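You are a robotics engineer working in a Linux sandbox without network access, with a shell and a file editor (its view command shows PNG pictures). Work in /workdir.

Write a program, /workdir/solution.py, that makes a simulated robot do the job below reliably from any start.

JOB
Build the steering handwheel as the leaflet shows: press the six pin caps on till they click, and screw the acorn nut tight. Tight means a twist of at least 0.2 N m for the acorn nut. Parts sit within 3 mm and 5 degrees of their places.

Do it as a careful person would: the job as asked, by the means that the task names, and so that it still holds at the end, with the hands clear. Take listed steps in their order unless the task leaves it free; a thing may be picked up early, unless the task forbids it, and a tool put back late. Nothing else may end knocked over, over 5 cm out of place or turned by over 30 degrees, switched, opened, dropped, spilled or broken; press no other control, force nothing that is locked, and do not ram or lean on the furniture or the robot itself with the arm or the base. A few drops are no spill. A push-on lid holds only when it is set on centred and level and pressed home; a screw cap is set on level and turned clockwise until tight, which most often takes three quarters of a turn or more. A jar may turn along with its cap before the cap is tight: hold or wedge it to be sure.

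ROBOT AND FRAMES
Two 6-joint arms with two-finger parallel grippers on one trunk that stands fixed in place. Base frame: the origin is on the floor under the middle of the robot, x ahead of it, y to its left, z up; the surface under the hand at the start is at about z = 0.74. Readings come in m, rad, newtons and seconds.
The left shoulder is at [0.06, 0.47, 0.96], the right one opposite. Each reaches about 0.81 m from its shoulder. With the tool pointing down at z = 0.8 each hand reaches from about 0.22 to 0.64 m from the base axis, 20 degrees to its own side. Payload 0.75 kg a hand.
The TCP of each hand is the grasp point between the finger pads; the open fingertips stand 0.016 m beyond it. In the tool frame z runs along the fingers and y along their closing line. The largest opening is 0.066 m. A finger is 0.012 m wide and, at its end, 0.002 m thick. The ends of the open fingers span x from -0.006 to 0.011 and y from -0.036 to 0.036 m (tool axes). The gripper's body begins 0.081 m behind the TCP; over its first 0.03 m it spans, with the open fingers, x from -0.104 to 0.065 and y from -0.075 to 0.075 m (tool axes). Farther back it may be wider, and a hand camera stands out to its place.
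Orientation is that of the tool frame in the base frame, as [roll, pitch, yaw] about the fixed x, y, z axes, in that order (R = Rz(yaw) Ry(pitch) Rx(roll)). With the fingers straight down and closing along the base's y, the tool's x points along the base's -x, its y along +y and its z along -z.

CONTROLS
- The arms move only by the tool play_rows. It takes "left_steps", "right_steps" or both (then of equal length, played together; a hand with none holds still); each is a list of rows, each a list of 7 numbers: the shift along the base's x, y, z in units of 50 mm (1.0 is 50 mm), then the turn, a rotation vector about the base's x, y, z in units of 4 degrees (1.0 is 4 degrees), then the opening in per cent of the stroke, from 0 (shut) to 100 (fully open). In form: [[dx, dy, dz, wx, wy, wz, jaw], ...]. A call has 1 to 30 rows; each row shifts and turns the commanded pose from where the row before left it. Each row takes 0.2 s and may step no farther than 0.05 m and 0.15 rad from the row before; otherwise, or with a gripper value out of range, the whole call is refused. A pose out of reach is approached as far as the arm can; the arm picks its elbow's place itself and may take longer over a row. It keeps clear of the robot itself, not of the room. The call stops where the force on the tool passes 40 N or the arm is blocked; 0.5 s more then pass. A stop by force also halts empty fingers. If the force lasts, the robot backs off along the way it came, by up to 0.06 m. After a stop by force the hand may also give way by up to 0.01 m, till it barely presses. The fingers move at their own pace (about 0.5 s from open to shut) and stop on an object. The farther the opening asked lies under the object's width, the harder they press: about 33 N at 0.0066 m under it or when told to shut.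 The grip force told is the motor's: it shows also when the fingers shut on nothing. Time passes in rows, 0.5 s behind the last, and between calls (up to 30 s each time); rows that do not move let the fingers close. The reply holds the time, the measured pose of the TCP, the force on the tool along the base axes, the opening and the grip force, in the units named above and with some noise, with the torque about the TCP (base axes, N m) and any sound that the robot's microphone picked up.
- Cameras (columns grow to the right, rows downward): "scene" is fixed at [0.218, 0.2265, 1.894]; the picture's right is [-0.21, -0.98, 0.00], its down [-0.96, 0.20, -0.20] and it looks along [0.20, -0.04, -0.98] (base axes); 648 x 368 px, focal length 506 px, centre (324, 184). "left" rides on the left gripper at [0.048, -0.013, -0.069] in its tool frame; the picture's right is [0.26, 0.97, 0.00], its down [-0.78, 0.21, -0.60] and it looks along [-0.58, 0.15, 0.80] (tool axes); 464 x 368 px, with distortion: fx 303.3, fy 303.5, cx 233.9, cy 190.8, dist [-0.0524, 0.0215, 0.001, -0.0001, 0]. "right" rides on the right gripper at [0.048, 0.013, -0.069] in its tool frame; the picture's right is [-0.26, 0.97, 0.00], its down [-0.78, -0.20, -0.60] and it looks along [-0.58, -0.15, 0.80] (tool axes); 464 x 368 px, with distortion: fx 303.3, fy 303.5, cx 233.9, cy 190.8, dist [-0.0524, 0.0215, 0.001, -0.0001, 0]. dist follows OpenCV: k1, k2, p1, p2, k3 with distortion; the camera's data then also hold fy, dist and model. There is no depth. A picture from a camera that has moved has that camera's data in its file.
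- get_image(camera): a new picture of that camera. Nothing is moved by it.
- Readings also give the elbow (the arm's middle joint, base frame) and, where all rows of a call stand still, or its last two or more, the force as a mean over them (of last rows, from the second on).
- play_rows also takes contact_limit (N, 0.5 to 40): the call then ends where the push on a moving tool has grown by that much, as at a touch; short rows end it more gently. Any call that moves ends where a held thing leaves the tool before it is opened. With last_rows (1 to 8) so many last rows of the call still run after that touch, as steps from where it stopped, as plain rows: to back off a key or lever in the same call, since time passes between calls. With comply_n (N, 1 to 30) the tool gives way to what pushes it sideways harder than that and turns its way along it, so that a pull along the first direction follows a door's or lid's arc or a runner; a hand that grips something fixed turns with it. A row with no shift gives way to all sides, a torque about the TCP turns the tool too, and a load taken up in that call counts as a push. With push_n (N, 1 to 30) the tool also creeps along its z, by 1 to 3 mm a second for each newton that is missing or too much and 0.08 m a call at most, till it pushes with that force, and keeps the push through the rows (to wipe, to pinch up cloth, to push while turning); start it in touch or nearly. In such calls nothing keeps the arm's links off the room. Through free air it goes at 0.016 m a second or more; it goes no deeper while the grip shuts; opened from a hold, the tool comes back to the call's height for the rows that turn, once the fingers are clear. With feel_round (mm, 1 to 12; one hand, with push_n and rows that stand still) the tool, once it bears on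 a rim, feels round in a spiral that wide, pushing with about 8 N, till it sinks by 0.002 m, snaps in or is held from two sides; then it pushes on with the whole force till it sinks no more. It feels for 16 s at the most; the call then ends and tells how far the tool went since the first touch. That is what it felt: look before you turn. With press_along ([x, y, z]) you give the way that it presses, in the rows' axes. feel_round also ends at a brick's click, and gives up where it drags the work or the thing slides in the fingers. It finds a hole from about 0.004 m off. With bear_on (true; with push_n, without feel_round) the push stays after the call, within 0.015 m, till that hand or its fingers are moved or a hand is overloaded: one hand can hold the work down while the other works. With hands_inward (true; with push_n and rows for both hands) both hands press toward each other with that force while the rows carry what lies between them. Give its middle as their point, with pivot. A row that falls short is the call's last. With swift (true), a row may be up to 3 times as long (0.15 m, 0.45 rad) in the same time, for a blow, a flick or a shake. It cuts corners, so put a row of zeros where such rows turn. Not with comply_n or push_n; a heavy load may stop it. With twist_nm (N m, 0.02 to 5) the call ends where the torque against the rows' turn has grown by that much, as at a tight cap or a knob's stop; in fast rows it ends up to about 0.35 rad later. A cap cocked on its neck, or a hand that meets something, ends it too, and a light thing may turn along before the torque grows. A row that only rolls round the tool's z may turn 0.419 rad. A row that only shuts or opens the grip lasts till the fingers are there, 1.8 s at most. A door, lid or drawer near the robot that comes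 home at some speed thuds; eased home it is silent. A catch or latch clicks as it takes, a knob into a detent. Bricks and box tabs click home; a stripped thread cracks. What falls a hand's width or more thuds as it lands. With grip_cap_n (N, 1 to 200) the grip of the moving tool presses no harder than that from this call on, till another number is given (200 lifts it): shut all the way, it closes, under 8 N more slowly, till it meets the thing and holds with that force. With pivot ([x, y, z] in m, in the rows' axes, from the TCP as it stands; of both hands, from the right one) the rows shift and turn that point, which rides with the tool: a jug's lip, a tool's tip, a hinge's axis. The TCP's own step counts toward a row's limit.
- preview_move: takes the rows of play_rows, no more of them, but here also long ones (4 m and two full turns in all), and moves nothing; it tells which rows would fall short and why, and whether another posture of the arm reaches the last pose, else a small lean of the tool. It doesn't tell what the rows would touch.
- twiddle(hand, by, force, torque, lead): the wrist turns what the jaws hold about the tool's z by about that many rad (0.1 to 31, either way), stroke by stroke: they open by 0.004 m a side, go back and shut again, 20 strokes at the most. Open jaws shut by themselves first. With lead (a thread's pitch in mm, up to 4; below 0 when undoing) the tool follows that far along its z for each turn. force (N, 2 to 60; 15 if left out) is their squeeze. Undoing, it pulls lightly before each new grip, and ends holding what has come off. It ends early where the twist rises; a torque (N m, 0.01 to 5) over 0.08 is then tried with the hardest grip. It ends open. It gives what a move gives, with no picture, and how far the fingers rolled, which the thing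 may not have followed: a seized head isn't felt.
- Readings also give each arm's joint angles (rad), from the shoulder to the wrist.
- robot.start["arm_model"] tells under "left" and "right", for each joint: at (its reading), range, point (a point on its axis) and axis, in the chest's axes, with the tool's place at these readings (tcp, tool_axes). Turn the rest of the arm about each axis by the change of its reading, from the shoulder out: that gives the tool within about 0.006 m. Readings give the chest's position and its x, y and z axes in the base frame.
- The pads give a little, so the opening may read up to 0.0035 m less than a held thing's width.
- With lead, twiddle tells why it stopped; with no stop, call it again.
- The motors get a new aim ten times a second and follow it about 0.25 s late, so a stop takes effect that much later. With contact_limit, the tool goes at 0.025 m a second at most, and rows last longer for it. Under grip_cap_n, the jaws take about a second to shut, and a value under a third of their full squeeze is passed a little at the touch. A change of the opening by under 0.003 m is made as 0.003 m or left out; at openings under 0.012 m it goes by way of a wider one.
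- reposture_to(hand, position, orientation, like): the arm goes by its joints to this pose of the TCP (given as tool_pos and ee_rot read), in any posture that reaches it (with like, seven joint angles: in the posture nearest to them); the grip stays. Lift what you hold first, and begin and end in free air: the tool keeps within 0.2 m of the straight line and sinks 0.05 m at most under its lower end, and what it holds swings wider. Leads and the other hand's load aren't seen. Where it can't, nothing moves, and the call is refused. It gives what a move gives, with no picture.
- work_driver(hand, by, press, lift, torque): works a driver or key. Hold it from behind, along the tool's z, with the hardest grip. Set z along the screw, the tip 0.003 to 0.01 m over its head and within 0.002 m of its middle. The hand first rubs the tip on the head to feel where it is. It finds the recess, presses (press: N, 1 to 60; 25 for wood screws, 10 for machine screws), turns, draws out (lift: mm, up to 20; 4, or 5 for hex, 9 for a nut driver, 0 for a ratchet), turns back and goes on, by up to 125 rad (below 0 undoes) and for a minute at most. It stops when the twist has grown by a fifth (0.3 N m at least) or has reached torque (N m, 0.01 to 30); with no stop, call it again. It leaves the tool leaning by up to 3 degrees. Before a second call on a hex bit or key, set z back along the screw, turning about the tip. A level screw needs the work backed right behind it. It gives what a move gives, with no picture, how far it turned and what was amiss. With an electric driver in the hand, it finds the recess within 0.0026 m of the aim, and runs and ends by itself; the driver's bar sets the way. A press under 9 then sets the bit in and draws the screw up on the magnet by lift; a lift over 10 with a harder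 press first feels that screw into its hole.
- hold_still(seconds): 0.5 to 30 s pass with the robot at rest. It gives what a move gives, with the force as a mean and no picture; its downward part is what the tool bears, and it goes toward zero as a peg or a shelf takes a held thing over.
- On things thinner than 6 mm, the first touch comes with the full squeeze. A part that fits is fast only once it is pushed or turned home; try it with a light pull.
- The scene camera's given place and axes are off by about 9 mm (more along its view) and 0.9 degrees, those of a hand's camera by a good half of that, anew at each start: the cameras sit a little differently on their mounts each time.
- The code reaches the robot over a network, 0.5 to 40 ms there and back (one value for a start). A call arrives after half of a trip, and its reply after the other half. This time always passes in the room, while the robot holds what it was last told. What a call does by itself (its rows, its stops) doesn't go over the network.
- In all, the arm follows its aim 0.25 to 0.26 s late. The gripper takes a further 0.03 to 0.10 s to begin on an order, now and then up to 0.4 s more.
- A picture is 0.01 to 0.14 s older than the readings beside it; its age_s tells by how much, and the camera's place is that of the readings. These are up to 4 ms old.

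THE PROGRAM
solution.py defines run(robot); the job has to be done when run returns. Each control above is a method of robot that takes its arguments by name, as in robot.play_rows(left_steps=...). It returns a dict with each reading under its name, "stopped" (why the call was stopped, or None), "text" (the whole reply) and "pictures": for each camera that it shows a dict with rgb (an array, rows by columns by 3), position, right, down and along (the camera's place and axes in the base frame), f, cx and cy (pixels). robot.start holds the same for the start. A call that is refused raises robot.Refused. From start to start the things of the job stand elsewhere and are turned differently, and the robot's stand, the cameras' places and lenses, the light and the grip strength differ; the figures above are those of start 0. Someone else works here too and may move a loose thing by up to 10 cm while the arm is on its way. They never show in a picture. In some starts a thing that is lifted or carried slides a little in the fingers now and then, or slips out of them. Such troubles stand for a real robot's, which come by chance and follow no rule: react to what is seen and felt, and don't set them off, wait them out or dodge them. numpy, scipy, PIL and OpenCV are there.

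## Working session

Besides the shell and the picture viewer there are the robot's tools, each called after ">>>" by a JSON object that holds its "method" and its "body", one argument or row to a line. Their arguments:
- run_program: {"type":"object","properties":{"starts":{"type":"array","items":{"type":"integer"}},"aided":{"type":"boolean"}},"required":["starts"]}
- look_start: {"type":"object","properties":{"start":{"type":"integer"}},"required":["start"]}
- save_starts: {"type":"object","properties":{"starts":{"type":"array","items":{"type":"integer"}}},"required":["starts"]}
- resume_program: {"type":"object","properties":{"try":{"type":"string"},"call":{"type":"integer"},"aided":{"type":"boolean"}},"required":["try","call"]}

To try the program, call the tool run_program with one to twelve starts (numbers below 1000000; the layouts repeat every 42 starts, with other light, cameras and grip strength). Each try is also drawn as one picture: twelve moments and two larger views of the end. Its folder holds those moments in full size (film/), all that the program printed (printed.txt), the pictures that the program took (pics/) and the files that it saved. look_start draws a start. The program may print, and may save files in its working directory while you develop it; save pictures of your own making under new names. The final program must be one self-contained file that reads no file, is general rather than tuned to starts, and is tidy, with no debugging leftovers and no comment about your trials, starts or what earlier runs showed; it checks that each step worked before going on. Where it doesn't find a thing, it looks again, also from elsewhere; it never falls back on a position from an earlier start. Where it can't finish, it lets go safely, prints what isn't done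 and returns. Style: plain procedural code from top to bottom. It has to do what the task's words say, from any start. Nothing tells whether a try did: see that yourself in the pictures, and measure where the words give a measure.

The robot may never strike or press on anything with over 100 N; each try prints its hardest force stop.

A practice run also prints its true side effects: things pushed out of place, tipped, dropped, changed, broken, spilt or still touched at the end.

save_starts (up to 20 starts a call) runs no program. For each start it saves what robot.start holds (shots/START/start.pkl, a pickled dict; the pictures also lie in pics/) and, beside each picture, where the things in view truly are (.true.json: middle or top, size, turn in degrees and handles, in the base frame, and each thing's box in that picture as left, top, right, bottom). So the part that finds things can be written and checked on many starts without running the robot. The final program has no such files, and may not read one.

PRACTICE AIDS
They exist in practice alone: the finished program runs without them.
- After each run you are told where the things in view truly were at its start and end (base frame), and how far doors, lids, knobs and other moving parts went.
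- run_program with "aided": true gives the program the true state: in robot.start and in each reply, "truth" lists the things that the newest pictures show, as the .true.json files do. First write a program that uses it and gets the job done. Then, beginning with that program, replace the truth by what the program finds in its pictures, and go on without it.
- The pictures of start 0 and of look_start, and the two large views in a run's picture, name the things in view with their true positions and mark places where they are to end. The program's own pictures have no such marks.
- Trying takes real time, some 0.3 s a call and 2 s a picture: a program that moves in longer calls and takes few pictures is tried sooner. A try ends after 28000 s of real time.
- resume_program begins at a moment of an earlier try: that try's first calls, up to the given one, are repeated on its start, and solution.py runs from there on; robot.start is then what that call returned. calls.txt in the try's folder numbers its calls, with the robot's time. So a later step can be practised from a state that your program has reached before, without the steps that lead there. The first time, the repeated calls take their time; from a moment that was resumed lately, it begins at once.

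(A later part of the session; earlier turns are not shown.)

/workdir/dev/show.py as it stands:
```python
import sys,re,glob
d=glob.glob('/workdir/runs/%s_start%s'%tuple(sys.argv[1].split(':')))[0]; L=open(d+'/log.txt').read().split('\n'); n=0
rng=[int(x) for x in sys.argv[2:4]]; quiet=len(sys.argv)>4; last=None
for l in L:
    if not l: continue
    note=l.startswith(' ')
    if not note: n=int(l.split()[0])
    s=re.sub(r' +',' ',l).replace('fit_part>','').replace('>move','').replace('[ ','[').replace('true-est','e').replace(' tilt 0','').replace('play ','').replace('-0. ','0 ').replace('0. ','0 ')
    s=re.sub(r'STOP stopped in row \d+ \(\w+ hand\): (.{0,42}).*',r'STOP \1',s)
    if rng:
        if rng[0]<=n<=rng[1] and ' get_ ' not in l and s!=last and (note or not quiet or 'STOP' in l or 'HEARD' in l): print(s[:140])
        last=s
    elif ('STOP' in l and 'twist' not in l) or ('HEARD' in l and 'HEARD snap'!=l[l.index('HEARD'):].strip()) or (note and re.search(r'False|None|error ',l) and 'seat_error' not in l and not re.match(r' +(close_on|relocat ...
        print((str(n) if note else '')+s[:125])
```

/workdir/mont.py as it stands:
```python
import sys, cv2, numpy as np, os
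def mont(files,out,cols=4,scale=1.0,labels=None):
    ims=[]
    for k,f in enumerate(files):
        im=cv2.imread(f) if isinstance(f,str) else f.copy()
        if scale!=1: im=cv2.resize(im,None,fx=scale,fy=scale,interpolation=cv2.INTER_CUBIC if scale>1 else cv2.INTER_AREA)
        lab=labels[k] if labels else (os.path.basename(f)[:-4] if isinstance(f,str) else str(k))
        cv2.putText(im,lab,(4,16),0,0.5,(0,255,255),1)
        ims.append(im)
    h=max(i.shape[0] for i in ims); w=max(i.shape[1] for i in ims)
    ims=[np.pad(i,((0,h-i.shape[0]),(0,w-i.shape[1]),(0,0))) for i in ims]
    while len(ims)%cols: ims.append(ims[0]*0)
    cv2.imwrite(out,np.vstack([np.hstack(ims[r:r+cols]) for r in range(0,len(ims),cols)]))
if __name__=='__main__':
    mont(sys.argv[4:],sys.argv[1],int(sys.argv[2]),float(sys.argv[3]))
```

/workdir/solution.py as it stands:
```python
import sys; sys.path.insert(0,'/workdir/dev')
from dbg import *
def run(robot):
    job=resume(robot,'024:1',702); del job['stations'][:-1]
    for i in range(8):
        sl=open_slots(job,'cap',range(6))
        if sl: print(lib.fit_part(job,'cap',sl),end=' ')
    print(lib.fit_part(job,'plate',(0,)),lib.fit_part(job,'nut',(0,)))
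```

```bash
cd /workdir; cat dev/src/7*.py 
```

```text
# ---------------------------------------------------------------- picking and placing

# A part's width across the fingers, and the fingertips' height over its underside.
GRIP_WIDTH = {"spoke": SPOKE_SIDE, "cap": 2 * CAP_RADIUS, "nut": 2 * NUT_FLAT, "plate": 2 * BOSS_RADIUS,
              "ring": RIM_OUT - RIM_IN, "frame": RIM_OUT - RIM_IN}
GRIP_HEIGHT = {"spoke": 0.0085, "cap": 0.0015, "nut": 0.004, "plate": 0.007, "ring": -0.001, "frame": 0.012}
PLAY = 0.014


def grips(kind, steepest=48):
    """The ways to take a part: a cost, and the tool's pose in the part's frame before and after it shuts."""
    leans, rolls = (0, 10, 20, 30, 38, 44, 48), (0,)
    if kind in ("frame", "ring"):
        spots = [(PIN_CIRCLE * heading(angle), angle + side * np.pi / 2)
                 for angle in (np.arange(6) + 0.5) * SIXTH for side in (-1, 1)]
        leans = (0, 15, -15, 30, -30)
    elif kind == "spoke":
        spots = [(0.009 * heading(yaw), yaw) for yaw in (0, np.pi)]
        leans, rolls = (0, 10, -10, 20, -20, 30), (0, 10, -10, 20, -20)
    else:
        spots = [(np.zeros(2), yaw * DEG) for yaw in (range(30, 360, 60) if kind == "nut" else range(0, 360, 30))]
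    ways = []
    for (spot, yaw), lean, roll in itertools.product(spots, leans, rolls):
        if abs(lean) <= steepest:
            slant = 0.004 * np.sin(lean * DEG)
            grip = pointing(np.r_[spot + slant * heading(yaw), GRIP_HEIGHT[kind] + abs(slant)], yaw, lean * DEG)
            approach = grip @ PADS @ twist([0, 0, 0, roll * DEG, 0, 0]) @ inverse(PADS)
            ways.append((0.012 * abs(lean) + 0.03 * abs(roll), approach, grip))
    return ways


def righting_grips(kind):
    """The ways to take a fallen part: a cost, the tool's pose there, and its pose when the part is set down.

    Most ways tip the part by so much that it drops upright when it is let go.
    """
    if kind == "spoke":
        def rolled(yaw, roll):
            return level(-0.033, 0, SPOKE_SIDE / 2) @ twist([0, 0, 0, roll * DEG, 0, 0]) @ pointing([0, 0, -0.0035], yaw)
        return [(0.5, rolled(yaw, -20 * side), raised(rolled(yaw, 38 * side), 0.003))
                for yaw in (0, np.pi) for side in (-1, 1)]

    def leaning(point, yaw, lean):
        tool = pointing(np.zeros(3), yaw, lean * DEG)
        return level(*point - (tool @ PADS)[:3, 3]) @ tool
    wall = np.array([0, 0, 0.007 if kind == "cap" else 0.009])
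    lying = placed(FALLEN[kind], wall)
    tipping = [(0.5, leaning(lying, yaw, first), leaning(wall + [0, 0, 0.002], yaw, second))
               for yaw, first, second in ((np.pi, 40, -28), (np.pi, 45, -18), (0, -30, 38), (0, -20, 44))]
    return tipping + [(2.5, leaning(lying, yaw, lean), leaning(lying, yaw, lean))
                      for yaw in (0, np.pi) for lean in (0, 20, -20, 40)]


def best_transfer(job, hand, thing, goals, steepest=48):
    """The least awkward way for a hand to take a part and bring it to one of these costed poses."""
    kind = thing["kind"]
    others, opening = without(everything(job), thing), GRIP_WIDTH[kind] + PLAY
    if kind in ROUND and not thing["fallen"]:
        thing["pose"] = level(*thing["pose"][:3, 3], bearing(thing["pose"][:3, 3] - job[hand]["shoulder"]))
    best, goals = {"cost": np.inf}, sorted(goals, key=lambda goal: goal["cost"])
    ways = [(cost + awkwardness(job, hand, thing["pose"] @ approach, opening, others), approach, grip)
            for cost, approach, grip in (righting_grips(kind) if thing["fallen"] else grips(kind, steepest))]
    for cost, approach, grip in sorted(ways, key=lambda way: way[0]):
        for goal in goals:
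            if cost + goal["cost"] > best["cost"] - 0.08 or cost == np.inf:
                break
            total = cost + goal["cost"] + 0.05 * abs(gap(goal["pose"], thing["pose"])[5])
            if total < best["cost"] - 0.08:
                total += awkwardness(job, hand, goal["pose"] @ grip, opening - 0.004, others)
            if total < best["cost"] - 0.08:
                best = {**goal, "cost": total, "hand": hand, "thing": thing, "from": thing["pose"],
                        "approach": approach, "grip": grip}
    return best


def close_on(job, hand, thing, approach):
    """Comes down on a thing, following it with the camera, and shuts the fingers. Returns whether they hold it."""
    arm, width = job[hand], GRIP_WIDTH[thing["kind"]]
    park(job, other(hand))
    arm["jaw"] = STROKE
    travel(job, hand, thing["pose"] @ approach @ level(z=-0.065))
    for shift, turn, height in ((0.006, 8 * DEG, 0.026), (0.0015, 1.5 * DEG, 0.0)):
        view = look(job, hand)
        lies = any(thing is part for part in loose(job))
        if not (track(job, view, thing, shift, turn) if lies else track_wheel(job, view, shift, turn / 2)):
            return False
        arm["jaw"] = width + PLAY
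        if height:
            move(job, hand, raised(thing["pose"] @ approach, height + 0.008))
        if descend(job, hand, raised(thing["pose"] @ approach, height), 0.002 if height else 0.0012):
            return False
    return abs(set_jaw(job, hand, 0) - width) < 0.005


def let_go(job, hand, play=PLAY):
    """Opens the fingers a little and lifts them clear."""
    arm = job[hand]
    set_jaw(job, hand, min(arm["width"] + play, STROKE))
    arm["held"] = None
    tool = tool_pose(arm)
    move(job, hand, tool @ level(z=-0.02), raised(tool, 0.035) @ level(z=-0.03), step=0.015)


def pick(job, way):
    """Picks a part up. If that fails, the part is off the list and has to be looked for again."""
    hand, thing, arm = way["hand"], way["thing"], job[way["hand"]]
    thing["pose"] = way["from"]
    gripped = close_on(job, hand, thing, way["approach"])
    job["things"], job["last seen"] = without(job["things"], thing), thing["pose"][:2, 3]
    if gripped:
        tool = tool_pose(arm)
        slip = untwist(inverse(tool @ PADS) @ thing["pose"] @ way["approach"] @ PADS) * [1, 0, 1, 0, 1, 0]
        arm["held"], arm["hold"] = thing, PADS @ twist(slip) @ inverse(way["grip"] @ PADS)
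        move(job, hand, raised(tool, 0.03), step=0.01)
    if gripped and holding(job, hand):
        return True
    let_go(job, hand)
    return False


def holding(job, hand):
    return job[hand]["width"] > GRIP_WIDTH[job[hand]["held"]["kind"]] - 0.005


def carry(job, hand, goal):
    """Brings the held part to a pose in free air. Returns whether it is still in the hand."""
    travel(job, hand, goal @ inverse(job[hand]["hold"]), 0.08)
    job["last seen"] = held_pose(job[hand])[:2, 3]
    return holding(job, hand)


def put_down(job, hand, goal):
    """Sets the held part down on the table or its rest, and takes it into the list if it is seen there."""
    arm, thing = job[hand], job[hand]["held"]
    if carry(job, hand, raised(goal, 0.025)):
        descend(job, hand, raised(goal, 0.008) @ inverse(arm["hold"]), 0.003)
        move(job, hand, trimmed(arm, goal @ inverse(arm["hold"]), held_pose(arm)[2, 3] - goal[2, 3]), step=0.003, free=False)
    thing.update(pose=flattened(held_pose(arm), goal[2, 3]), seat=None)
    let_go(job, hand)
    set_jaw(job, hand, STROKE)
    if not thing["fallen"] and track(job, look(job, hand), thing, 0.003, 3 * DEG) or confirm(job, thing):
        job["things"].append(thing)


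# ---------------------------------------------------------------- making room and turning the wheel

HANDLES = PIN_CIRCLE + SPOKE_END
HANDY = 0.555
SPOTS = grid((0.2, -0.85), (0.75, 0.85), 0.01)
# How much trouble it is to find a part another spot, and the gap that it needs round it.
BULK = {"spoke": 0.25, "plate": 0.15, "nut": 0.06, "cap": 0.06, "ring": 0.0}
ELBOW_ROOM = {"spoke": 0.012, "plate": 0.008, "nut": 0.016, "cap": 0.016}


def discs_of(things):
    return np.vstack([np.zeros((0, 3))] + [footprint(thing) for thing in things])


def fitters(job, kind):
    """The hands that may fit a kind of part."""
    return HANDS if kind == "cap" else (job["ring hand"],) if kind == "ring" else (job["main hand"],)


def fitting_reach(job, kind, points):
    return np.min([distance_from(job, hand, points) for hand in fitters(job, kind)], axis=0)


def choose_stations(job):
    """Picks two spots where the wheel can turn: one beside the spokes, and one for when they are gone.

    At the second, one hand reaches the hub and the other the rim.
    """
    job["main hand"] = nearer_hand(job, discs_of(loose(job, "spoke")).mean(0))
    job["ring hand"] = nearer_hand(job, job["rest"][0])
    x, y = np.moveaxis(SPOTS, -1, 0)
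    main, second = (distance_from(job, hand, SPOTS) for hand in (job["main hand"], other(job["main hand"])))
    behind = np.sqrt(np.maximum((HANDLES + 0.012) ** 2 - (ACROSS - y[0, :, None]) ** 2, 0))
    last = np.where(behind > 0, job["back"] - behind, np.inf).min(1)
    faults = np.maximum([max(0.35, job["edges"][0] + 0.1) - x, x - last, main - 0.65,
                         np.abs(y - job["frame"]["pose"][1, 3]) - 0.22,
                         HANDLES + 0.02 - distance_to(job["rest"], SPOTS)], 0).sum(0)
    blockers = sum(BULK[thing["kind"]] * (distance_to(footprint(thing), SPOTS) < HANDLES + 0.016) for thing in loose(job))
    early = 100 * faults + 2 * main + 10 * np.maximum(main - 0.62, 0) + blockers
    late = 100 * (faults + np.maximum(main - HANDY + 0.015, 0)) + 2 * main + 10 * np.maximum(second - 0.62, 0)
    job["stations"] = [SPOTS[np.unravel_index(cost.argmin(), cost.shape)] for cost in (early, late)]


def wheel_room(job, count=1):
    """Discs over all that the wheel sweeps on its way to so many of its stations, and turning there."""
    stations = job["stations"][:count]
    radius = HANDLES if len(wheel_parts(job)) > 1 else RIM_OUT
    way = np.c_[np.linspace(job["frame"]["pose"][:2, 3], stations[0], 5), np.full(5, radius)]
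    return np.vstack([way, np.c_[np.linspace(stations[0], stations[-1], 3), np.full(3, HANDLES)]]) + [0, 0, 0.016]


def blocking(job, thing):
    return thing["kind"] != "ring" and apart(wheel_room(job), footprint(thing)) < 0


def remote(job, thing):
    """Whether a part, and every other loose one of its kind, is too far for the hands that may fit it."""
    reach = min(fitting_reach(job, thing["kind"], twin["pose"][:3, 3]) for twin in loose(job, thing["kind"]))
    return thing["kind"] != "ring" and reach > HANDY + 0.01


def free_spots(job, hand, thing):
    """Costed poses for a part that are out of the wheel's way and handy, or else nearer the hand that fits it."""
    kind, (near, right, left), (x, y) = thing["kind"], job["edges"], np.moveaxis(SPOTS, -1, 0)
    margin = np.min([x - near, y - right, left - y, np.interp(y, ACROSS, job["back"]) - 0.01 - x], axis=0)
    taken = np.vstack([discs_of(without(everything(job), thing)), job["rest"]])
    maps = np.float32(np.dstack([np.minimum(margin + 0.006, distance_to(taken, SPOTS))]
                                + [distance_to(wheel_room(job, count), SPOTS) for count in (1, 2)]))
    reach, own = fitting_reach(job, kind, SPOTS), distance_from(job, hand, SPOTS)
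    relay = (reach < fitting_reach(job, kind, thing["pose"][:3, 3]) - 0.04) & (hand not in fitters(job, kind))
    moved, goals = np.linalg.norm(SPOTS - thing["pose"][:2, 3], axis=2), []
    for yaw in np.arange(0, 360, 30) * DEG + (0 if kind == "spoke" else yaw_of(thing["pose"])):
        clear, aside, later = np.min([sample(maps, (SPOTS + disc[:2] - SPOTS[0, 0])[..., ::-1] / 0.01) - disc[2]
                                      for disc in footprint({**thing, "pose": level(yaw=yaw)})], axis=0).transpose(2, 0, 1)
        final = (aside > 0.007) & (reach < HANDY - 0.005)
        cost = (1.5 * ~final + 0.5 * (later < 0.007) * (kind != "spoke") + 4 * np.maximum(reach - 0.5, 0) + 0.3 * moved
                + 15 * np.maximum(ELBOW_ROOM[kind] + 0.012 - clear, 0) + 3 * np.maximum(own - 0.53, 0)
                + 3 * np.maximum(0.22 - own, 0))
        usable = (clear > ELBOW_ROOM[kind]) & (own < 0.7) & (final | relay)
        goals += [{"cost": cost[cell], "pose": level(*SPOTS[cell], TABLE, yaw)}
                  for cell in peaks(np.where(usable, 10 - cost, 0), SPOTS, 0, 0.035)]
    return goals


def relocate(job, thing):
    """Moves a part to a better spot. Returns False if there is no way to try it."""
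    way = min((best_transfer(job, hand, thing, free_spots(job, hand, thing)) for hand in HANDS),
              key=lambda way: way["cost"])
    if way["cost"] < np.inf and pick(job, way):
        put_down(job, way["hand"], way["pose"])
    return way["cost"] < np.inf


def best_stroke(job, change):
    """The hand and grip on the rim that get the wheel farthest toward a change of pose, and how far."""
    start, best = job["frame"]["pose"], (-np.inf, None, None, 0)
    for hand, (cost, _, grip) in itertools.product(HANDS, grips("frame")):
        share, roll = 0.0, None
        for further in np.linspace(0, 1, 13):
            tool = displaced(start, further * change) @ grip
            if stretch(job[hand], tool) > HANDY + 0.012 or not allowed(job, hand, tool):
                break
            before, roll = roll, joint_angles(job[hand], tool)[5]
            if before is not None and abs(roll - before) > 2:
                break
            share = further
        if share > 0 and 1.5 * share - cost > best[0]:
            score = 1.5 * share - cost - awkwardness(job, hand, start @ grip, GRIP_WIDTH["frame"] + PLAY, loose(job))
            best = max(best, (score, hand, grip, share), key=lambda stroke: stroke[0])
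    return best[1:]


def drag_wheel(job, hand, change):
    """Slides and turns the wheel by its rim. The hand leads by as much as the arm and the grip give way."""
    arm, start = job[hand], job["frame"]["pose"]
    grip, length = inverse(start) @ tool_pose(arm), np.linalg.norm(change * [1, 1, 0, 0, 0, PIN_CIRCLE])
    count, goals = int(length / 0.01) + 2, []
    for number in range(1, count + 1):
        wheel = displaced(start, change * number / count)
        inward = wheel[:2, 3] - (wheel @ grip)[:2, 3]
        turn = PIN_CIRCLE * change[5] + (inward[0] * change[1] - inward[1] * change[0]) / PIN_CIRCLE
        lead = np.r_[0.01 * change[:2], 0, 0, 0, 8 * DEG * turn] / length * min(1, number / 2)
        goals.append(displaced(wheel @ grip, lead))
    move(job, hand, *goals, free=False)
    move(job, hand, tool_pose(arm), free=False)
    job["frame"]["pose"] = displaced(start, change)


def shift_wheel(job, yaw, leeway):
    """Slides the wheel to its station and turns it to a yaw, stroke by stroke. Returns whether it got there."""
    frame = job["frame"]
    for ease in np.linspace(1, 3, 8):
        change = gap(level(*job["stations"][0], 0, yaw), frame["pose"]) * [1, 1, 0, 0, 0, 1]
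        if np.hypot(*change[:2]) < ease * leeway and abs(change[5]) < ease * 8 * DEG:
            return True
        hand, grip, share = best_stroke(job, change)
        if not hand:
            return False
        if close_on(job, hand, frame, grip):
            drag_wheel(job, hand, share * change)
        let_go(job, hand)
        set_jaw(job, hand, STROKE)
        if not track_wheel(job, look(job, hand), 0.008, 4 * DEG):
            find_wheel(job)
            if any(blocking(job, thing) for thing in loose(job)):
                return False
    return False


def make_room(job):
    """Finds missing parts, and moves those that are fallen, far off or in the wheel's way. Returns whether it is free."""
    for _ in range(30):
        if missing(job) and not search(job, job["last seen"]):
            return False
        strays = [thing for thing in loose(job) if thing["fallen"] or blocking(job, thing) or remote(job, thing)]
        strays.sort(key=lambda thing: (not blocking(job, thing), -BOUNDS[thing["kind"]][1] * (BULK[thing["kind"]] > 0.1)))
        if not any(relocate(job, thing) for thing in strays):
            break
    return not any(blocking(job, thing) for thing in loose(job))
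```

```bash
cd /workdir; cat dev/src/8*.py dev/src/9*.py; cat dev/full.py dev/dbg.py dev/build.py
```

```text
# ---------------------------------------------------------------- fitting the parts

# For each kind: the radius and height of its seat, the height at which it meets its pin, and the
# height over the seat down to which the fingers take it.
SEATS = {"spoke": (PIN_CIRCLE, SLOT_FLOOR, PIN_TOP, 0.0105),
         "ring": (0.0, RIM_TOP, PIN_TOP, 0.002),
         "cap": (PIN_CIRCLE, RIM_TOP + RING_HEIGHT, PIN_TOP, 0.003),
         "plate": (0.0, RIM_TOP, STUD_TOP, 0.001),
         "nut": (0.0, RIM_TOP + PLATE_HEIGHT, STUD_TOP, 0.007)}
# The nut's pitch and way down the stud, and the torque for it: twice what counts as tight.
PITCH, THREAD, TIGHT = 0.0015, 0.0092, 0.4


def seat_of(kind, slot):
    return level(yaw=slot * SIXTH) @ level(SEATS[kind][0], 0, SEATS[kind][1])


def open_slots(job, kind, slots):
    taken = [thing["slot"] for thing in wheel_parts(job)[1:] if thing["kind"] == kind]
    return [slot for slot in slots if slot not in taken]


def present(job, hand, kind, slots):
    """Brings the wheel to its station, turned so that a hand reaches some of these seats upright."""
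    frame, angles = job["frame"]["pose"], (np.arange(6) + 0.5 if kind == "ring" else np.array(slots)) * SIXTH
    radius, turns = PIN_CIRCLE if kind == "ring" else SEATS[kind][0], np.arange(-175, 176, 5) * DEG
    reach = distance_from(job, hand, job["stations"][0] + radius * heading(yaw_of(frame) + angles[:, None] + turns).T)
    enough = max(HANDY, reach.min() + 0.012)
    if distance_from(job, hand, frame[:2, 3] + radius * heading(yaw_of(frame) + angles).T).min() < enough:
        return shift_wheel(job, yaw_of(frame), 0.03)
    score = np.clip((enough - reach) / 0.012, 0, 1).sum(1) - 2 * reach.min(1) - 0.15 * np.abs(turns)
    return shift_wheel(job, yaw_of(frame) + turns[score.argmax()], 0.012)


def plan_fitting(job, hand, thing, slots):
    kind = thing["kind"]
    turns = [0] if kind == "spoke" else range(0, 360, 60 if kind == "ring" else 30)
    seats = [(slot, seat_of(kind, slot) @ level(yaw=turn * DEG)) for slot in slots for turn in turns]
    goals = [{"slot": slot, "seat": seat, "pose": raised(job["frame"]["pose"] @ seat, SEATS[kind][3])}
             for slot, seat in seats]
    for goal in goals:
        goal["cost"] = 0.5 * distance_from(job, hand, goal["pose"][:3, 3])
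    return best_transfer(job, hand, thing, goals, {"ring": 30, "nut": 0}.get(kind, 10))


def height_over(job, hand, seat):
    return held_pose(job[hand])[2, 3] - (job["frame"]["pose"] @ seat)[2, 3]


def thread_on(job, hand, seat):
    """Lowers the held part onto its pin, trying anew where it lands on the tip. Returns whether it is on."""
    arm = job[hand]
    _, height, top, lowest = SEATS[arm["held"]["kind"]]
    entry = top - height

    def over(height):
        return raised(job["frame"]["pose"] @ seat, height) @ inverse(arm["hold"])

    if not carry(job, hand, raised(job["frame"]["pose"] @ seat, entry + 0.024)):
        return False
    for _ in range(3):
        for shift, clearance in ((0.003, 0.011), (0.001, 0.003)):
            view = look(job, hand)
            if not (track_held(job, view, hand, shift / 2, 8 * shift) and track_wheel(job, view, shift, 8 * shift)):
                return False
            if clearance > 0.005:
                move(job, hand, over(entry + clearance + 0.005), step=0.005)
            descend(job, hand, over(entry + clearance), 0.0007)
        for depth in sorted({max(entry - 0.006, lowest), lowest}, reverse=True):
            move(job, hand, trimmed(arm, over(depth), height_over(job, hand, seat) - depth), step=0.003, free=False)
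            if height_over(job, hand, seat) > depth + min(0.005, 0.7 * (entry - depth)):
                break
        else:
            return True
        move(job, hand, raised(tool_pose(arm), entry + 0.022 - height_over(job, hand, seat)), step=0.01)
    return False


def clicked(job):
    """Whether a cap was heard to snap on, and not to pop off again."""
    return job["heard"].rfind("snap") > job["heard"].rfind("pop")


def press_home(job, hand, cap):
    """Presses on a cap with the fingertips, harder and harder. Returns whether it clicked."""
    arm = job[hand]
    touch = pointing(placed(cap["pose"], np.array([0, 0, CAP_HEIGHT])), bearing(-tool_pose(arm)[:2, 0]))
    arm["jaw"] = 0.005
    move(job, hand, raised(touch, 0.016))
    descend(job, hand, raised(touch, 0.003), 0.0012)
    touch = trimmed(arm, touch, gap(tool_pose(arm), touch)[2])
    move(job, hand, touch, free=False)
    for force in (9, 15, 21, 27, 33):
        if clicked(job) or push(job, hand, touch, force - 3, force):
            break
    move(job, hand, raised(touch, 0.008), step=0.003, free=False)
    move(job, hand, raised(touch, 0.05))
    return clicked(job)


def tighten(job, hand):
    """Turns the held nut on in small steps, pressing so that the wheel stays put. Returns whether it is tight."""
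    arm, tool, torque = job[hand], tool_pose(job[hand]), 0.0
    for turn in range(0, 25, 2):
        if torque < TIGHT:
            push(job, hand, tool @ level(yaw=turn * DEG), *((14,) if turn else (5, 10, 14)))
            torque = -np.dot(job["reply"][hand + "_torque"], forward(arm, arm["angles"])[0][:3, 2])
    push(job, hand, tool_pose(arm), 7, 0)
    return torque >= TIGHT


def screw_down(job, hand, nut):
    """Screws the nut, held on its stud, down with a fresh grip now and then. Returns whether it is tight."""
    arm, grip, height, down = job[hand], pointing([0, 0, 0.003], np.pi / 6), THREAD, False
    first = yaw_of(inverse(job["frame"]["pose"]) @ tool_pose(arm) @ inverse(grip))
    for _ in range(12):
        if down:
            down, tight = False, tighten(job, hand)
        else:
            reply = job["robot"].twiddle(hand=hand, by=3 * np.pi, force=20, torque=0.06, lead=1000 * PITCH)
            take_readings(job, reply)
            forget_command(arm)
            height = max(0.0, height - PITCH * reply["fingers rolled"] / (2 * np.pi))
            down, tight = "twist" in (reply["stopped"] or "") or height == 0, False
        yaw = yaw_of(inverse(job["frame"]["pose"]) @ tool_pose(arm) @ inverse(grip))
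        nut["seat"] = level(z=SEATS["nut"][1] + height, yaw=first + wrapped(yaw - first, SIXTH))
        let_go(job, hand)
        wheel_parts(job)
        if tight or not close_on(job, hand, nut, grip):
            return tight
    return False


def seat_error(job, view, thing):
    """How far a part is seen to lie off its seat, in the seat's axes; None if it is not seen there."""
    if not track_wheel(job, view, 0.002, 1 * DEG):
        return None
    seat = thing["pose"]
    spin = {"spoke": 1, "ring": 0.3, "nut": 20}.get(thing["kind"], 0)
    spread = (0.001, 0.001, 0.004, 1.5 * DEG, 1.5 * DEG, spin * DEG)
    found = fit(view, [thing], spread, neighbours(job, [thing]))
    return untwist(inverse(seat) @ found["pose"]) if merit_of(found) > 0.5 else None


def fit_part(job, kind, slots):
    """Tries to fit a part to one of these seats."""
    if not make_room(job):
        return False
    pairs = [(hand, thing) for hand in fitters(job, kind) for thing in loose(job, kind) if not thing["fallen"]]
    if not pairs:
        return False
    hand, thing = min(pairs, key=lambda pair: distance_from(job, pair[0], pair[1]["pose"][:3, 3]))
    if not present(job, hand, kind, slots):
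        return False
    arm, way = job[hand], plan_fitting(job, hand, thing, slots)
    if way["cost"] == np.inf or not pick(job, way):
        return False
    job["heard"] = ""
    if not thread_on(job, hand, way["seat"]):
        if holding(job, hand):
            put_down(job, hand, way["from"])
        else:
            let_go(job, hand)
        find_wheel(job)
        return False
    thing.update(seat=way["seat"], slot=way["slot"], fast=True)
    job["things"].append(thing)
    if kind == "nut":
        thing["seat"], arm["held"] = raised(way["seat"], THREAD), None
        thing["fast"] = screw_down(job, hand, thing)
    else:
        let_go(job, hand, 0.01)
    set_jaw(job, hand, STROKE)
    seat_error(job, look(job, hand), thing)
    if kind == "cap":
        thing["fast"] = clicked(job) or press_home(job, hand, thing)
    return thing["fast"]


# ---------------------------------------------------------------- the job

STEPS = (("spoke", (0, 2, 4)), ("spoke", (1, 3, 5)), ("ring", (0,)), ("cap", range(6)), ("plate", (0,)), ("nut", (0,)))


def new_job(robot):
    job = {"robot": robot, "sightings": [], "places": [], "things": [], "frame": {"kind": "frame"}, "heard": "", "last seen": None,
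          
           "back": np.full(len(ACROSS), BACK), **{hand: new_arm(robot.start, hand) for hand in HANDS}}
    take_readings(job, robot.start)
    return job


def prepare(job):
    """Finds everything and sets the frame where it can be worked on. Returns what went wrong, or None."""
    if not calibrate_arms(job, 5):
        return "the wheel frame was not found"
    if not survey(job):
        return "not found: " + ", ".join(missing(job))
    choose_stations(job)
    for _ in range(4):
        if make_room(job) and shift_wheel(job, yaw_of(job["frame"]["pose"]), 0.012) and calibrate_arms(job, 3):
            return None
        find_wheel(job)
    return "the frame could not be set in a free place"


def build(job):
    """Takes the leaflet's steps in their order. Returns what went wrong, or None."""
    for kind, slots in STEPS:
        if kind != "spoke":
            del job["stations"][:-1]
        for _ in range(len(slots) + 6):
            if open_slots(job, kind, slots):
                fit_part(job, kind, open_slots(job, kind, slots))
        if open_slots(job, kind, slots):
            return f"a {kind} could not be fitted"
    return None


def run(robot):
    job = new_job(robot)
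    trouble = prepare(job) or build(job)
    for hand in HANDS:
        park(job, hand)
    print("The handwheel is built." if trouble is None else "Not done: " + trouble)
from dbg import *
import traceback
def run(robot):
    import shutil; shutil.copy(lib.__file__,'lib_used.py'); robot=Logged(robot); spy(); trace(); f=lib.fit_part; p=lib.prepare; box={}
    def fit_part(job,kind,slots):
        save(job,'job_%d.pkl'%robot.n); robot.note('MARK',robot.n,kind,list(slots)); r=f(job,kind,slots); robot.note('fit_part',kind,r); box['s']=box.get('s','')+(kind[0] if r else kind[0].upper()+'!'); return r
    def prepare(job): box['job']=job; return p(job)
    lib.fit_part=fit_part; lib.prepare=prepare
    try: lib.run(robot)
    except Exception: print(traceback.format_exc()[-600:])
    print(box.get('s')); save(box['job'],'job_end.pkl')
    if robot.truth: pickle.dump(robot.get_image(camera='scene')['truth'],open('end.pkl','wb'))
"""debug helpers"""
import sys; sys.path[:0]=['/workdir/dev','/workdir']
import lib, pickle, numpy as np, cv2
from lib import *
from mont import mont
np.set_printoptions(suppress=True,linewidth=200,precision=2)
def mm(v): return np.r_[np.array(v[:3])*1e3,np.degrees(v[3:])]
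def overlay(view,group,others=(),zoom=True,n=368):
    e=visible_edges(view,group,others); uv=project(view,placed(inverse(view['pose'])@group[0]['pose'],e[:,:3]))
    im=np.clip(view['image'][:,:,::-1],0,255).astype(np.uint8); M=np.eye(3)[:2]; size=im.shape[1::-1]
    if zoom and len(uv):
        lo,hi=uv.min(0),uv.max(0); c=(lo+hi)/2; r=min(max((hi-lo).max()*.6,25),230); s=n/2/r
        M=np.array([[s,0,n/2-s*c[0]],[0,s,n/2-s*c[1]]]); size=(n,n)
    im=cv2.warpAffine(im,M,size,flags=cv2.INTER_CUBIC)
    for u in uv: cv2.circle(im,tuple(np.round(M@np.r_[u,1]).astype(int)),0 if M[0,0]<1.5 else 1,(0,255,0),-1)
    return im
def picture(view):
    im=np.clip(view['image'][:,:,::-1],0,255).astype(np.uint8).copy()
    cv2.drawContours(im,cv2.findContours(view['open'],cv2.RETR_LIST,cv2.CHAIN_APPROX_NONE)[0],-1,(255,0,255),1)
    return im
class Fake:
    def get_image(s,camera): return {'pictures':{camera:s.pic}}
def truth_pose(t):
    yaw=np.radians(t['yaw']); T=level(*t['centre'][:2],t['foot_top_z'][0],yaw)
    return T@level(0.0077) if t['name']=='wheel spoke' else T
def save(job,name):
    pickle.dump({k:v for k,v in job.items() if k!='robot'},open(name,'wb'))
def restore(robot,name):
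    job=pickle.load(open(name,'rb')); job['robot']=robot; take_readings(job,robot.start); return job
def truth(job,cam='scene'):
    return job['robot'].get_image(camera=cam)['truth']
def say(job,h,goal,tag=''):
    r=job['reply']; print(tag,'err',mm(gap(tool_pose(job[h]),goal)),'F',r.get(h+'_mean force',r[h+'_ft_force']),'w',r[h+'_width'],r['stopped'] or '',r.get('sound',''))
KIND={'wheel spoke':'spoke','pin cap':'cap','acorn nut':'nut','hub plate':'plate','face ring':'ring'}
def cheat(job,tr):
    job['frame']={'kind':'frame','pose':job['places'][-1].copy()}
    job['things']=[{'kind':KIND[t['name']],'pose':truth_pose(t),'seat':None,'fallen':False} for t in tr if t['name'] in KIND]
FITS=[]; VIEWS=[]; KEEP=[]
def spy():
    f0=lib.fit_edges; f1=lib.fit
    def fe(view,expected,edges,spread):
        r=f0(view,expected,edges,spread)
        if sys._getframe(1).f_code.co_name!="fit": note(view,expected,edges,r,sys._getframe(1).f_code.co_name)
        return r
    def ff(view,group,spread,others=()):
        r=f1(view,group,spread,others)
        if sys._getframe(2).f_code.co_name=="spot_parts": return r
        sh=r['pose']@inverse(group[0]['pose'])
        note(view,group[0]['pose'],visible_edges(view,[{**t,'pose':sh@t['pose']} for t in group],others),r,sys._getframe(1).f_code.co_name+' '+group[0]['kind']); return r
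    def note(view,expected,e,r,name):
        uv=project(view,placed(inverse(view['pose'])@r['pose'],e[:,:3])); im=np.clip(view['image'][:,:,::-1],0,255).astype(np.uint8).copy()
        ok=refine(view,inverse(view['pose'])@r['pose'],e,np.full(6,1e-7),np.zeros(6),(2,))[2] if len(e) else []
        for u,k in zip(uv,ok): cv2.circle(im,tuple(np.round(u).astype(int)),0,(0,255,0) if k else (255,0,255),-1)
        VIEWS.append((name,view,expected,e,r)) if KEEP else 0
        d=mm(untwist(inverse(expected)@r['pose']))
        cv2.putText(im,'%d %s %s q%.2f n%d'%(len(FITS),name,view['hand'][0],r['share'],r['matched']),(3,348),0,.45,(0,255,255)); cv2.putText(im,' '.join('%.1f'%x for x in d),(3,364),0,.45,(0,255,255))
        import os; os.makedirs('fits',exist_ok=True); cv2.imwrite('fits/%03d.png'%len(FITS),im); FITS.append((name,r['share'],r['matched'],d))
    lib.fit_edges=fe; lib.fit=ff; lib.SPY=True
import os, time as _time
class Logged:
    """wraps the robot: log.txt with one line a call, replies kept for replay"""
    def __init__(s,robot): s.r=robot; s.start=robot.start; s.Refused=robot.Refused; s.n=0; s.f=open('log.txt','w'); s.rec=open('rec.pkl','wb'); pickle.dump(robot.start,s.rec); s.truth=robot.start.get('truth')
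    def note(s,*a): print('    ',*a,file=s.f,flush=True)
    def __getattr__(s,name):
        def call(**k):
            st=[]; f=sys._getframe(1)
            while f and f.f_code.co_filename.endswith('lib.py') or f and f.f_code.co_name in('run',) : st.append(f.f_code.co_name); f=f.f_back
            st='>'.join(x for x in st[::-1] if x not in('run','play','look','<genexpr>','<listcomp>'))
            r=getattr(s.r,name)(**k); s.n+=1; pickle.dump((name,r),s.rec); s.rec.flush(); s.truth=r.get('truth') or s.truth
            h=k.get('hand') or k.get('camera') or ('left' if 'left_steps' in k else 'right'); line='%d %.0fs %s %s %s'%(s.n,r.get('time',0),name[:4],h[0],st)
            if name!='get_image':
                line+=' p%s F%s w%.1f'%(np.round(np.array(r[h+'_tool_pos'])*1e3).astype(int),np.round(r[h+'_ft_force']).astype(int),r[h+'_width']*1e3)
                extra=[l for l in r['text'].split('\n') if not l.startswith(('left_','right_','time','chest'))]
                if r['stopped']: line+=' STOP '+str(r['stopped'])[:150]
                if r.get('heard'): line+=' HEARD '+str(r['heard'])
                if name!='play_rows' or 'push_n' in k: line+=' | '+' / '.join(extra)[:400]
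            print(line,file=s.f,flush=True); return r
        return call
class Replay:
    class Refused(Exception): pass
    def __init__(s,folder):
        s.f=open(folder+'/rec.pkl','rb'); s.start=pickle.load(s.f); s.n=0; s.truth=s.start.get('truth'); s.hook=None
    def note(s,*a): pass
    def __getattr__(s,name):
        def call(**k):
            n,r=pickle.load(s.f); s.n+=1; s.truth=r.get('truth') or s.truth
            assert n==name,(s.n,n,name)
            if s.hook: s.hook(s.n)
            return r
        return call
def draw(job,s=330):
    im=np.full((int(.7*s),int(1.5*s),3),235,np.uint8); P=lambda p:(int((.75-p[1])*s),int((.85-p[0])*s))
    def discs(d,c,t=1):
        for x in d: cv2.circle(im,P(x),int(x[2]*s),c,t)
    if 'edges' in job: n,r,l=job['edges']; cv2.rectangle(im,P((n,r)),P((1,l)),(90,90,90))
    cv2.polylines(im,[np.array([P(p) for p in zip(job['back'],ACROSS)])],False,(200,0,200))
    for h in HANDS: discs([np.r_[job[h]['shoulder'][:2],HANDY]],(200,200,120))
    if 'stations' in job: discs(wheel_room(job,2)[[0,5,-1]],(0,160,0))
    for t in everything(job): discs(footprint(t),(0,0,255) if 'stations' in job and t.get('seat',0) is None and (blocking(job,t) or remote(job,t)) else (0,0,0),1 if t['kind'] in('frame','ring','nut') else -1)
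    return im
def true_of(job,thing):
    tr=[t for t in job['robot'].truth or [] if KIND.get(t['name'],t['name'].split()[-1])==thing['kind']]
    c=placed(thing['pose'],np.array([-.0077*(thing['kind']=='spoke'),0,BOUNDS[thing['kind']][2]/2]))
    if not tr: return 'no truth'
    t=min(tr,key=lambda t:np.linalg.norm(np.array(t['centre'])-c)); per={'spoke':360,'cap':1e-9,'plate':1e-9}.get(thing['kind'],60)
    return 'true-est %s yaw %.0f tilt %s'%(np.round((np.array(t['centre'])-c)*1e3).astype(int),wrapped(t['yaw']-np.degrees(yaw_of(thing['pose'])),per),t['tilt'])
def trace():
    import functools
    def wrap(name,after):
        f=getattr(lib,name)
        def g(job,*a,**k):
            r=f(job,*a,**k)
            try: s=after(job,r,*a,**k)
            except Exception as e: s='trace error %r'%e
            job['robot'].note(name,s); return r
        setattr(lib,name,g)
    last=lambda:'#%d q%.2f n%d d%s'%(len(FITS)-1,*FITS[-1][1:3],FITS[-1][3].round(1)) if FITS else ''
    wrap('track',lambda job,r,v,t,*a:'%s %s %s %s'%(t['kind'],r,last(),true_of(job,t)))
    wrap('track_wheel',lambda job,r,*a:'%s %s %s'%(r,last(),true_of(job,job['frame'])))
    wrap('track_held',lambda job,r,v,h,*a:'%s %s %s'%(r,last(),true_of(job,job[h]['held'])))
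    wrap('confirm',lambda job,r,t:'%s %s fallen %s %s %s'%(t['kind'],r,t['fallen'],[round(f[1],2) for f in FITS[-13:]] if t['kind'] in('cap','nut') else last(),true_of(job,t)))
    wrap('pick',lambda job,r,w:'%s %s %s cost %.1f lean %.0f'%(w['thing']['kind'],w['hand'],r,w['cost'],np.degrees(np.arccos(-w['approach'][2,2].clip(-1,1)))))
    wrap('height_over',lambda job,r,h,seat:'%s'%mm(untwist(inverse(job['frame']['pose']@seat)@held_pose(job[h]))).round(1))
    wrap('seat_error',lambda job,r,v,t:'%s %s %s'%(t['kind'],None if r is None else mm(r).round(1),last()))
    for n in ('thread_on','shift_wheel','make_room','search','find_wheel','survey','calibrate_arms','relocate','press_home','tighten','screw_down','close_on'): wrap(n,lambda job,r,*a:str(r))
    wrap('best_stroke',lambda job,r,ch:'%s share %.2f of %s'%(r[0],r[2],mm(ch).round()))
def mark(job,tag):
    n=job['robot'].n; save(job,'job_%s.pkl'%tag); print('mark',tag,n,'t=%.0f'%job['reply']['time'],flush=True); job['robot'].note('MARK',tag,n)

def replay(folder,probe):
    """runs a probe offline on recorded replies, in /tmp/replay"""
    import importlib,shutil; shutil.rmtree('/tmp/replay',ignore_errors=True); os.makedirs('/tmp/replay'); os.chdir('/tmp/replay')
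    try: importlib.import_module(probe).run(Replay(folder))
    except (EOFError,AssertionError) as e: print('replay ended',repr(e))

def resume(robot,run,n):
    import glob
    d=glob.glob('/workdir/runs/%s_start%s'%tuple(run.split(':')))[0]; job=pickle.load(open(d+'/job_%s.pkl'%n,'rb')); robot=Logged(robot); robot.n=n; job['robot']=robot; spy(); trace()
    job.setdefault('last seen',None)
    for t in job['things']: t.setdefault('fallen',False)
    if 'left_tool_pos' in robot.start: take_readings(job,robot.start)
    return job
def brief(job,kinds):
    return [(t['centre'],t['yaw'],t['tilt']) for t in job['robot'].get_image(camera='scene')['truth'] if KIND.get(t['name'],t['name'][6:]) in kinds]
import glob, sys
src=''.join(open(f).read() for f in sorted(glob.glob('/workdir/dev/src/*.py')))
open('/workdir/dev/lib.py','w').write(src)
if len(sys.argv)>1:
    if sys.argv[1]=='final': open('/workdir/solution.py','w').write(src)
    else: open('/workdir/solution.py','w').write("import sys; sys.path.insert(0,'/workdir/dev')\n"+open(sys.argv[1]).read())
print(len(src.splitlines()),'lines')
```

```bash
cd /workdir; python dev/show.py 025:1 940 972; ls runs/025_start1 | head -30; grep -n "press_home" runs/025_start1/log.txt | grep -v "^[0-9]*: " | head -5
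```

```text
940 1097s r thread_on p[282 -121 815] F[1 0 1] w14.3
941 1098s r thread_on>descend p[284 -121 813] F[0 1 2] w14.3
942 1098s r thread_on>descend p[284 -122 810] F[0 0 1] w14.3
943 1099s r thread_on>descend p[282 -120 810] F[0 0 0] w14.3
944 1100s r thread_on>descend p[283 -120 809] F[0 0 0] w14.3
945 1100s r thread_on>descend p[283 -120 809] F[-1 0 0] w14.3
 track_held True #46 q0.80 n32 d[0 0 0 0 0 0.] e [7 0 -1] yaw -0
 track_wheel True #47 q0.78 n286 d[-0.1 0.3 0.7 0 0 0 ] e [7 0 -1] yaw 0
947 1102s r thread_on>descend p[283 -121 806] F[-1 0 1] w14.3
948 1102s r thread_on>descend p[283 -121 805] F[0 1 2] w14.3
949 1103s r thread_on>descend p[284 -122 804] F[0 1 1] w14.3
950 1104s r thread_on>descend p[284 -121 803] F[0 0 0] w14.3
951 1104s r thread_on>descend p[283 -120 803] F[0 0 1] w14.3
 height_over [0.3 0.6 12. 0.4 -0.4 0.1]
952 1106s r thread_on p[283 -121 795] F[0 -1 2] w14.3
 height_over [0.1 -0.2 4.2 0.3 0.1 0 ]
953 1106s r thread_on p[283 -121 794] F[2 0 1] w14.3
 height_over [0 -0.4 3.4 0.3 0.1 0 ]
 thread_on True
954 1108s r let_go>set_jaw p[282 -121 793] F[0 -2 1] w24.1
955 1109s r let_go p[281 -121 856] F[1 0 -3] w24.1
956 1110s r set_jaw p[282 -121 857] F[-1 0 -1] w65.6
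 track_wheel True #48 q0.70 n906 d[0 -0.1 0.1 0 -0.1 0.1] e [7 0 -1] yaw 0
 seat_error cap [0.1 0.1 1.9 -0.3 0.4 0 ] #49 q0.79 n63 d[0.1 0.1 1.9 -0.3 0.4 0 ]
958 1112s r press_home p[286 -120 826] F[1 0 2] w5.8
959 1113s r press_home>descend p[285 -121 814] F[0 0 2] w5.8
960 1114s r press_home>descend p[283 -122 810] F[0 -1 1] w5.8
961 1114s r press_home>descend p[285 -120 810] F[0 1 1] w5.8
962 1115s r press_home p[285 -120 808] F[1 0 1] w5.8
963 1116s r press_home>push p[284 -121 807] F[2 1 11] w5.8
964 1118s r press_home>push p[284 -121 806] F[2 2 15] w5.4
965 1119s r press_home>push p[284 -122 806] F[4 3 17] w5.4
966 1120s r press_home>push p[284 -122 806] F[6 6 25] w5.4
967 1122s r press_home>push p[284 -122 805] F[6 8 30] w5.4
968 1123s r press_home p[284 -122 815] F[1 0 -2] w5.8
969 1124s r press_home p[283 -122 855] F[0 1 -2] w5.8
 press_home False
 make_room True
 shift_wheel True
970 1127s r close_on>park>travel p[316 -421 1001] F[1 0 -2] w5.8
971 1129s l close_on>travel p[360 139 823] F[-2 1 1] w66.0
972 1130s l close_on>travel p[367 136 824] F[0 -1 -2] w66.0
calls.txt
film
film.png
fits
log.txt
pics
printed.txt
rec.pkl
solution.py
75:753 890s play l press_home>move p[332   0 831] F[ 0 -1  1] w4.4
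76:754 891s play l press_home>descend>move p[332   3 816] F[0 0 1] w4.4
77:755 892s play l press_home>descend>move p[332   3 812] F[0 0 1] w4.4
78:756 892s play l press_home>descend>move p[331   2 812] F[-1  1  0] w4.4
79:757 893s play l press_home>move p[333   1 811] F[0 0 2] w4.4
```

```bash
cd /workdir; cat dev/show.py; cat dev/views.py; cat dev/p11.py; cat dev/ed.py; cat dev/score.py 2>/dev/null
```

```text
import sys,re,glob
d=glob.glob('/workdir/runs/%s_start%s'%tuple(sys.argv[1].split(':')))[0]; L=open(d+'/log.txt').read().split('\n'); n=0
rng=[int(x) for x in sys.argv[2:4]]; quiet=len(sys.argv)>4; last=None
for l in L:
    if not l: continue
    note=l.startswith(' ')
    if not note: n=int(l.split()[0])
    s=re.sub(r' +',' ',l).replace('fit_part>','').replace('>move','').replace('[ ','[').replace('true-est','e').replace(' tilt 0','').replace('play ','').replace('-0. ','0 ').replace('0. ','0 ')
    s=re.sub(r'STOP stopped in row \d+ \(\w+ hand\): (.{0,42}).*',r'STOP \1',s)
    if rng:
        if rng[0]<=n<=rng[1] and ' get_ ' not in l and s!=last and (note or not quiet or 'STOP' in l or 'HEARD' in l): print(s[:140])
        last=s
    elif ('STOP' in l and 'twist' not in l) or ('HEARD' in l and 'HEARD snap'!=l[l.index('HEARD'):].strip()) or (note and re.search(r'False|None|error ',l) and 'seat_error' not in l and not re.match(r' +(close_on|relocate|thread_on|pick)',l)) or 'seat_error' in l and 'None' in l or re.match(r' +thread_on False',l):
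        print((str(n) if note else '')+s[:125])
"""rebuilds the views of a run from rec.pkl with a saved job's calibration"""
from dbg import *
import glob
def load(run):
    d=glob.glob('/workdir/runs/%s_start%s'%tuple(run.split(':')))[0]; f=open(d+'/rec.pkl','rb'); R=[('start',pickle.load(f))]
    try:
        while 1: R.append(pickle.load(f))
    except EOFError: pass
    return d,R
def job_at(d,n):
    ks=sorted(int(x.split('_')[-1][:-4]) for x in glob.glob(d+'/job_[0-9]*.pkl')); k=max([x for x in ks if x<=n] or ks[:1])
    job=pickle.load(open(d+'/job_%d.pkl'%k,'rb')); job['robot']=Fake(); return job
def view_at(d,R,n,job=None):
    job=job or job_at(d,n); assert R[n][0]=='get_image',R[n][0]
    take_readings(job,next(r for k,r in R[n::-1] if k!='get_image')); h=list(R[n][1]['pictures'])[0]; job['robot'].pic=R[n][1]['pictures'][h]; job['robot'].truth=R[n][1].get('truth')
    return job,look(job,h)
def crop(view,p,r=45,n=300,edges=None):
    c=project(view,placed(inverse(view['pose']),np.array(p))); s=n/2/r; M=np.array([[s,0,n/2-s*c[0]],[0,s,n/2-s*c[1]]])
    im=cv2.warpAffine(np.clip(view['image'][:,:,::-1],0,255).astype(np.uint8),M,(n,n),flags=cv2.INTER_CUBIC)
    for e,col in edges or []:
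        for u in project(view,placed(inverse(view['pose']),e[:,:3])): cv2.circle(im,tuple(np.round(M@np.r_[u,1]).astype(int)),1,col,-1)
    return im
def sheet(ims,cols,name='/tmp/m.png'):
    ims=ims+[np.zeros_like(ims[0])]*(-len(ims)%cols); cv2.imwrite(name,np.vstack([np.hstack(ims[i:i+cols]) for i in range(0,len(ims),cols)]))
from dbg import *
def run(robot):
    job=resume(robot,'024:1',702); del job['stations'][:-1]
    for i in range(8):
        sl=open_slots(job,'cap',range(6))
        if sl: print(lib.fit_part(job,'cap',sl),end=' ')
    print(lib.fit_part(job,'plate',(0,)),lib.fit_part(job,'nut',(0,)))
import glob
def sub(f,a,b,n=1):
    f=glob.glob('/workdir/dev/src/%s*'%f)[0]; s=open(f).read(); assert s.count(a)>=1,(f,a); open(f,'w').write(s.replace(a,b,n))
def func(f,name,text):
    """replaces a top-level function"""
    import re
    f=glob.glob('/workdir/dev/src/%s*'%f)[0]; s=open(f).read(); m=re.search(r'^def %s\(.*?(?=^\S|\Z)'%name,s[:],re.S|re.M)
    a=m.start(); m2=re.compile(r'\n\n\n(?=\S)|\n\Z').search(s,a); text=text.strip('\n')
    open(f,'w').write(s[:a]+text+s[m2.start():] if text else s[:a-3]+s[m2.start():])
```

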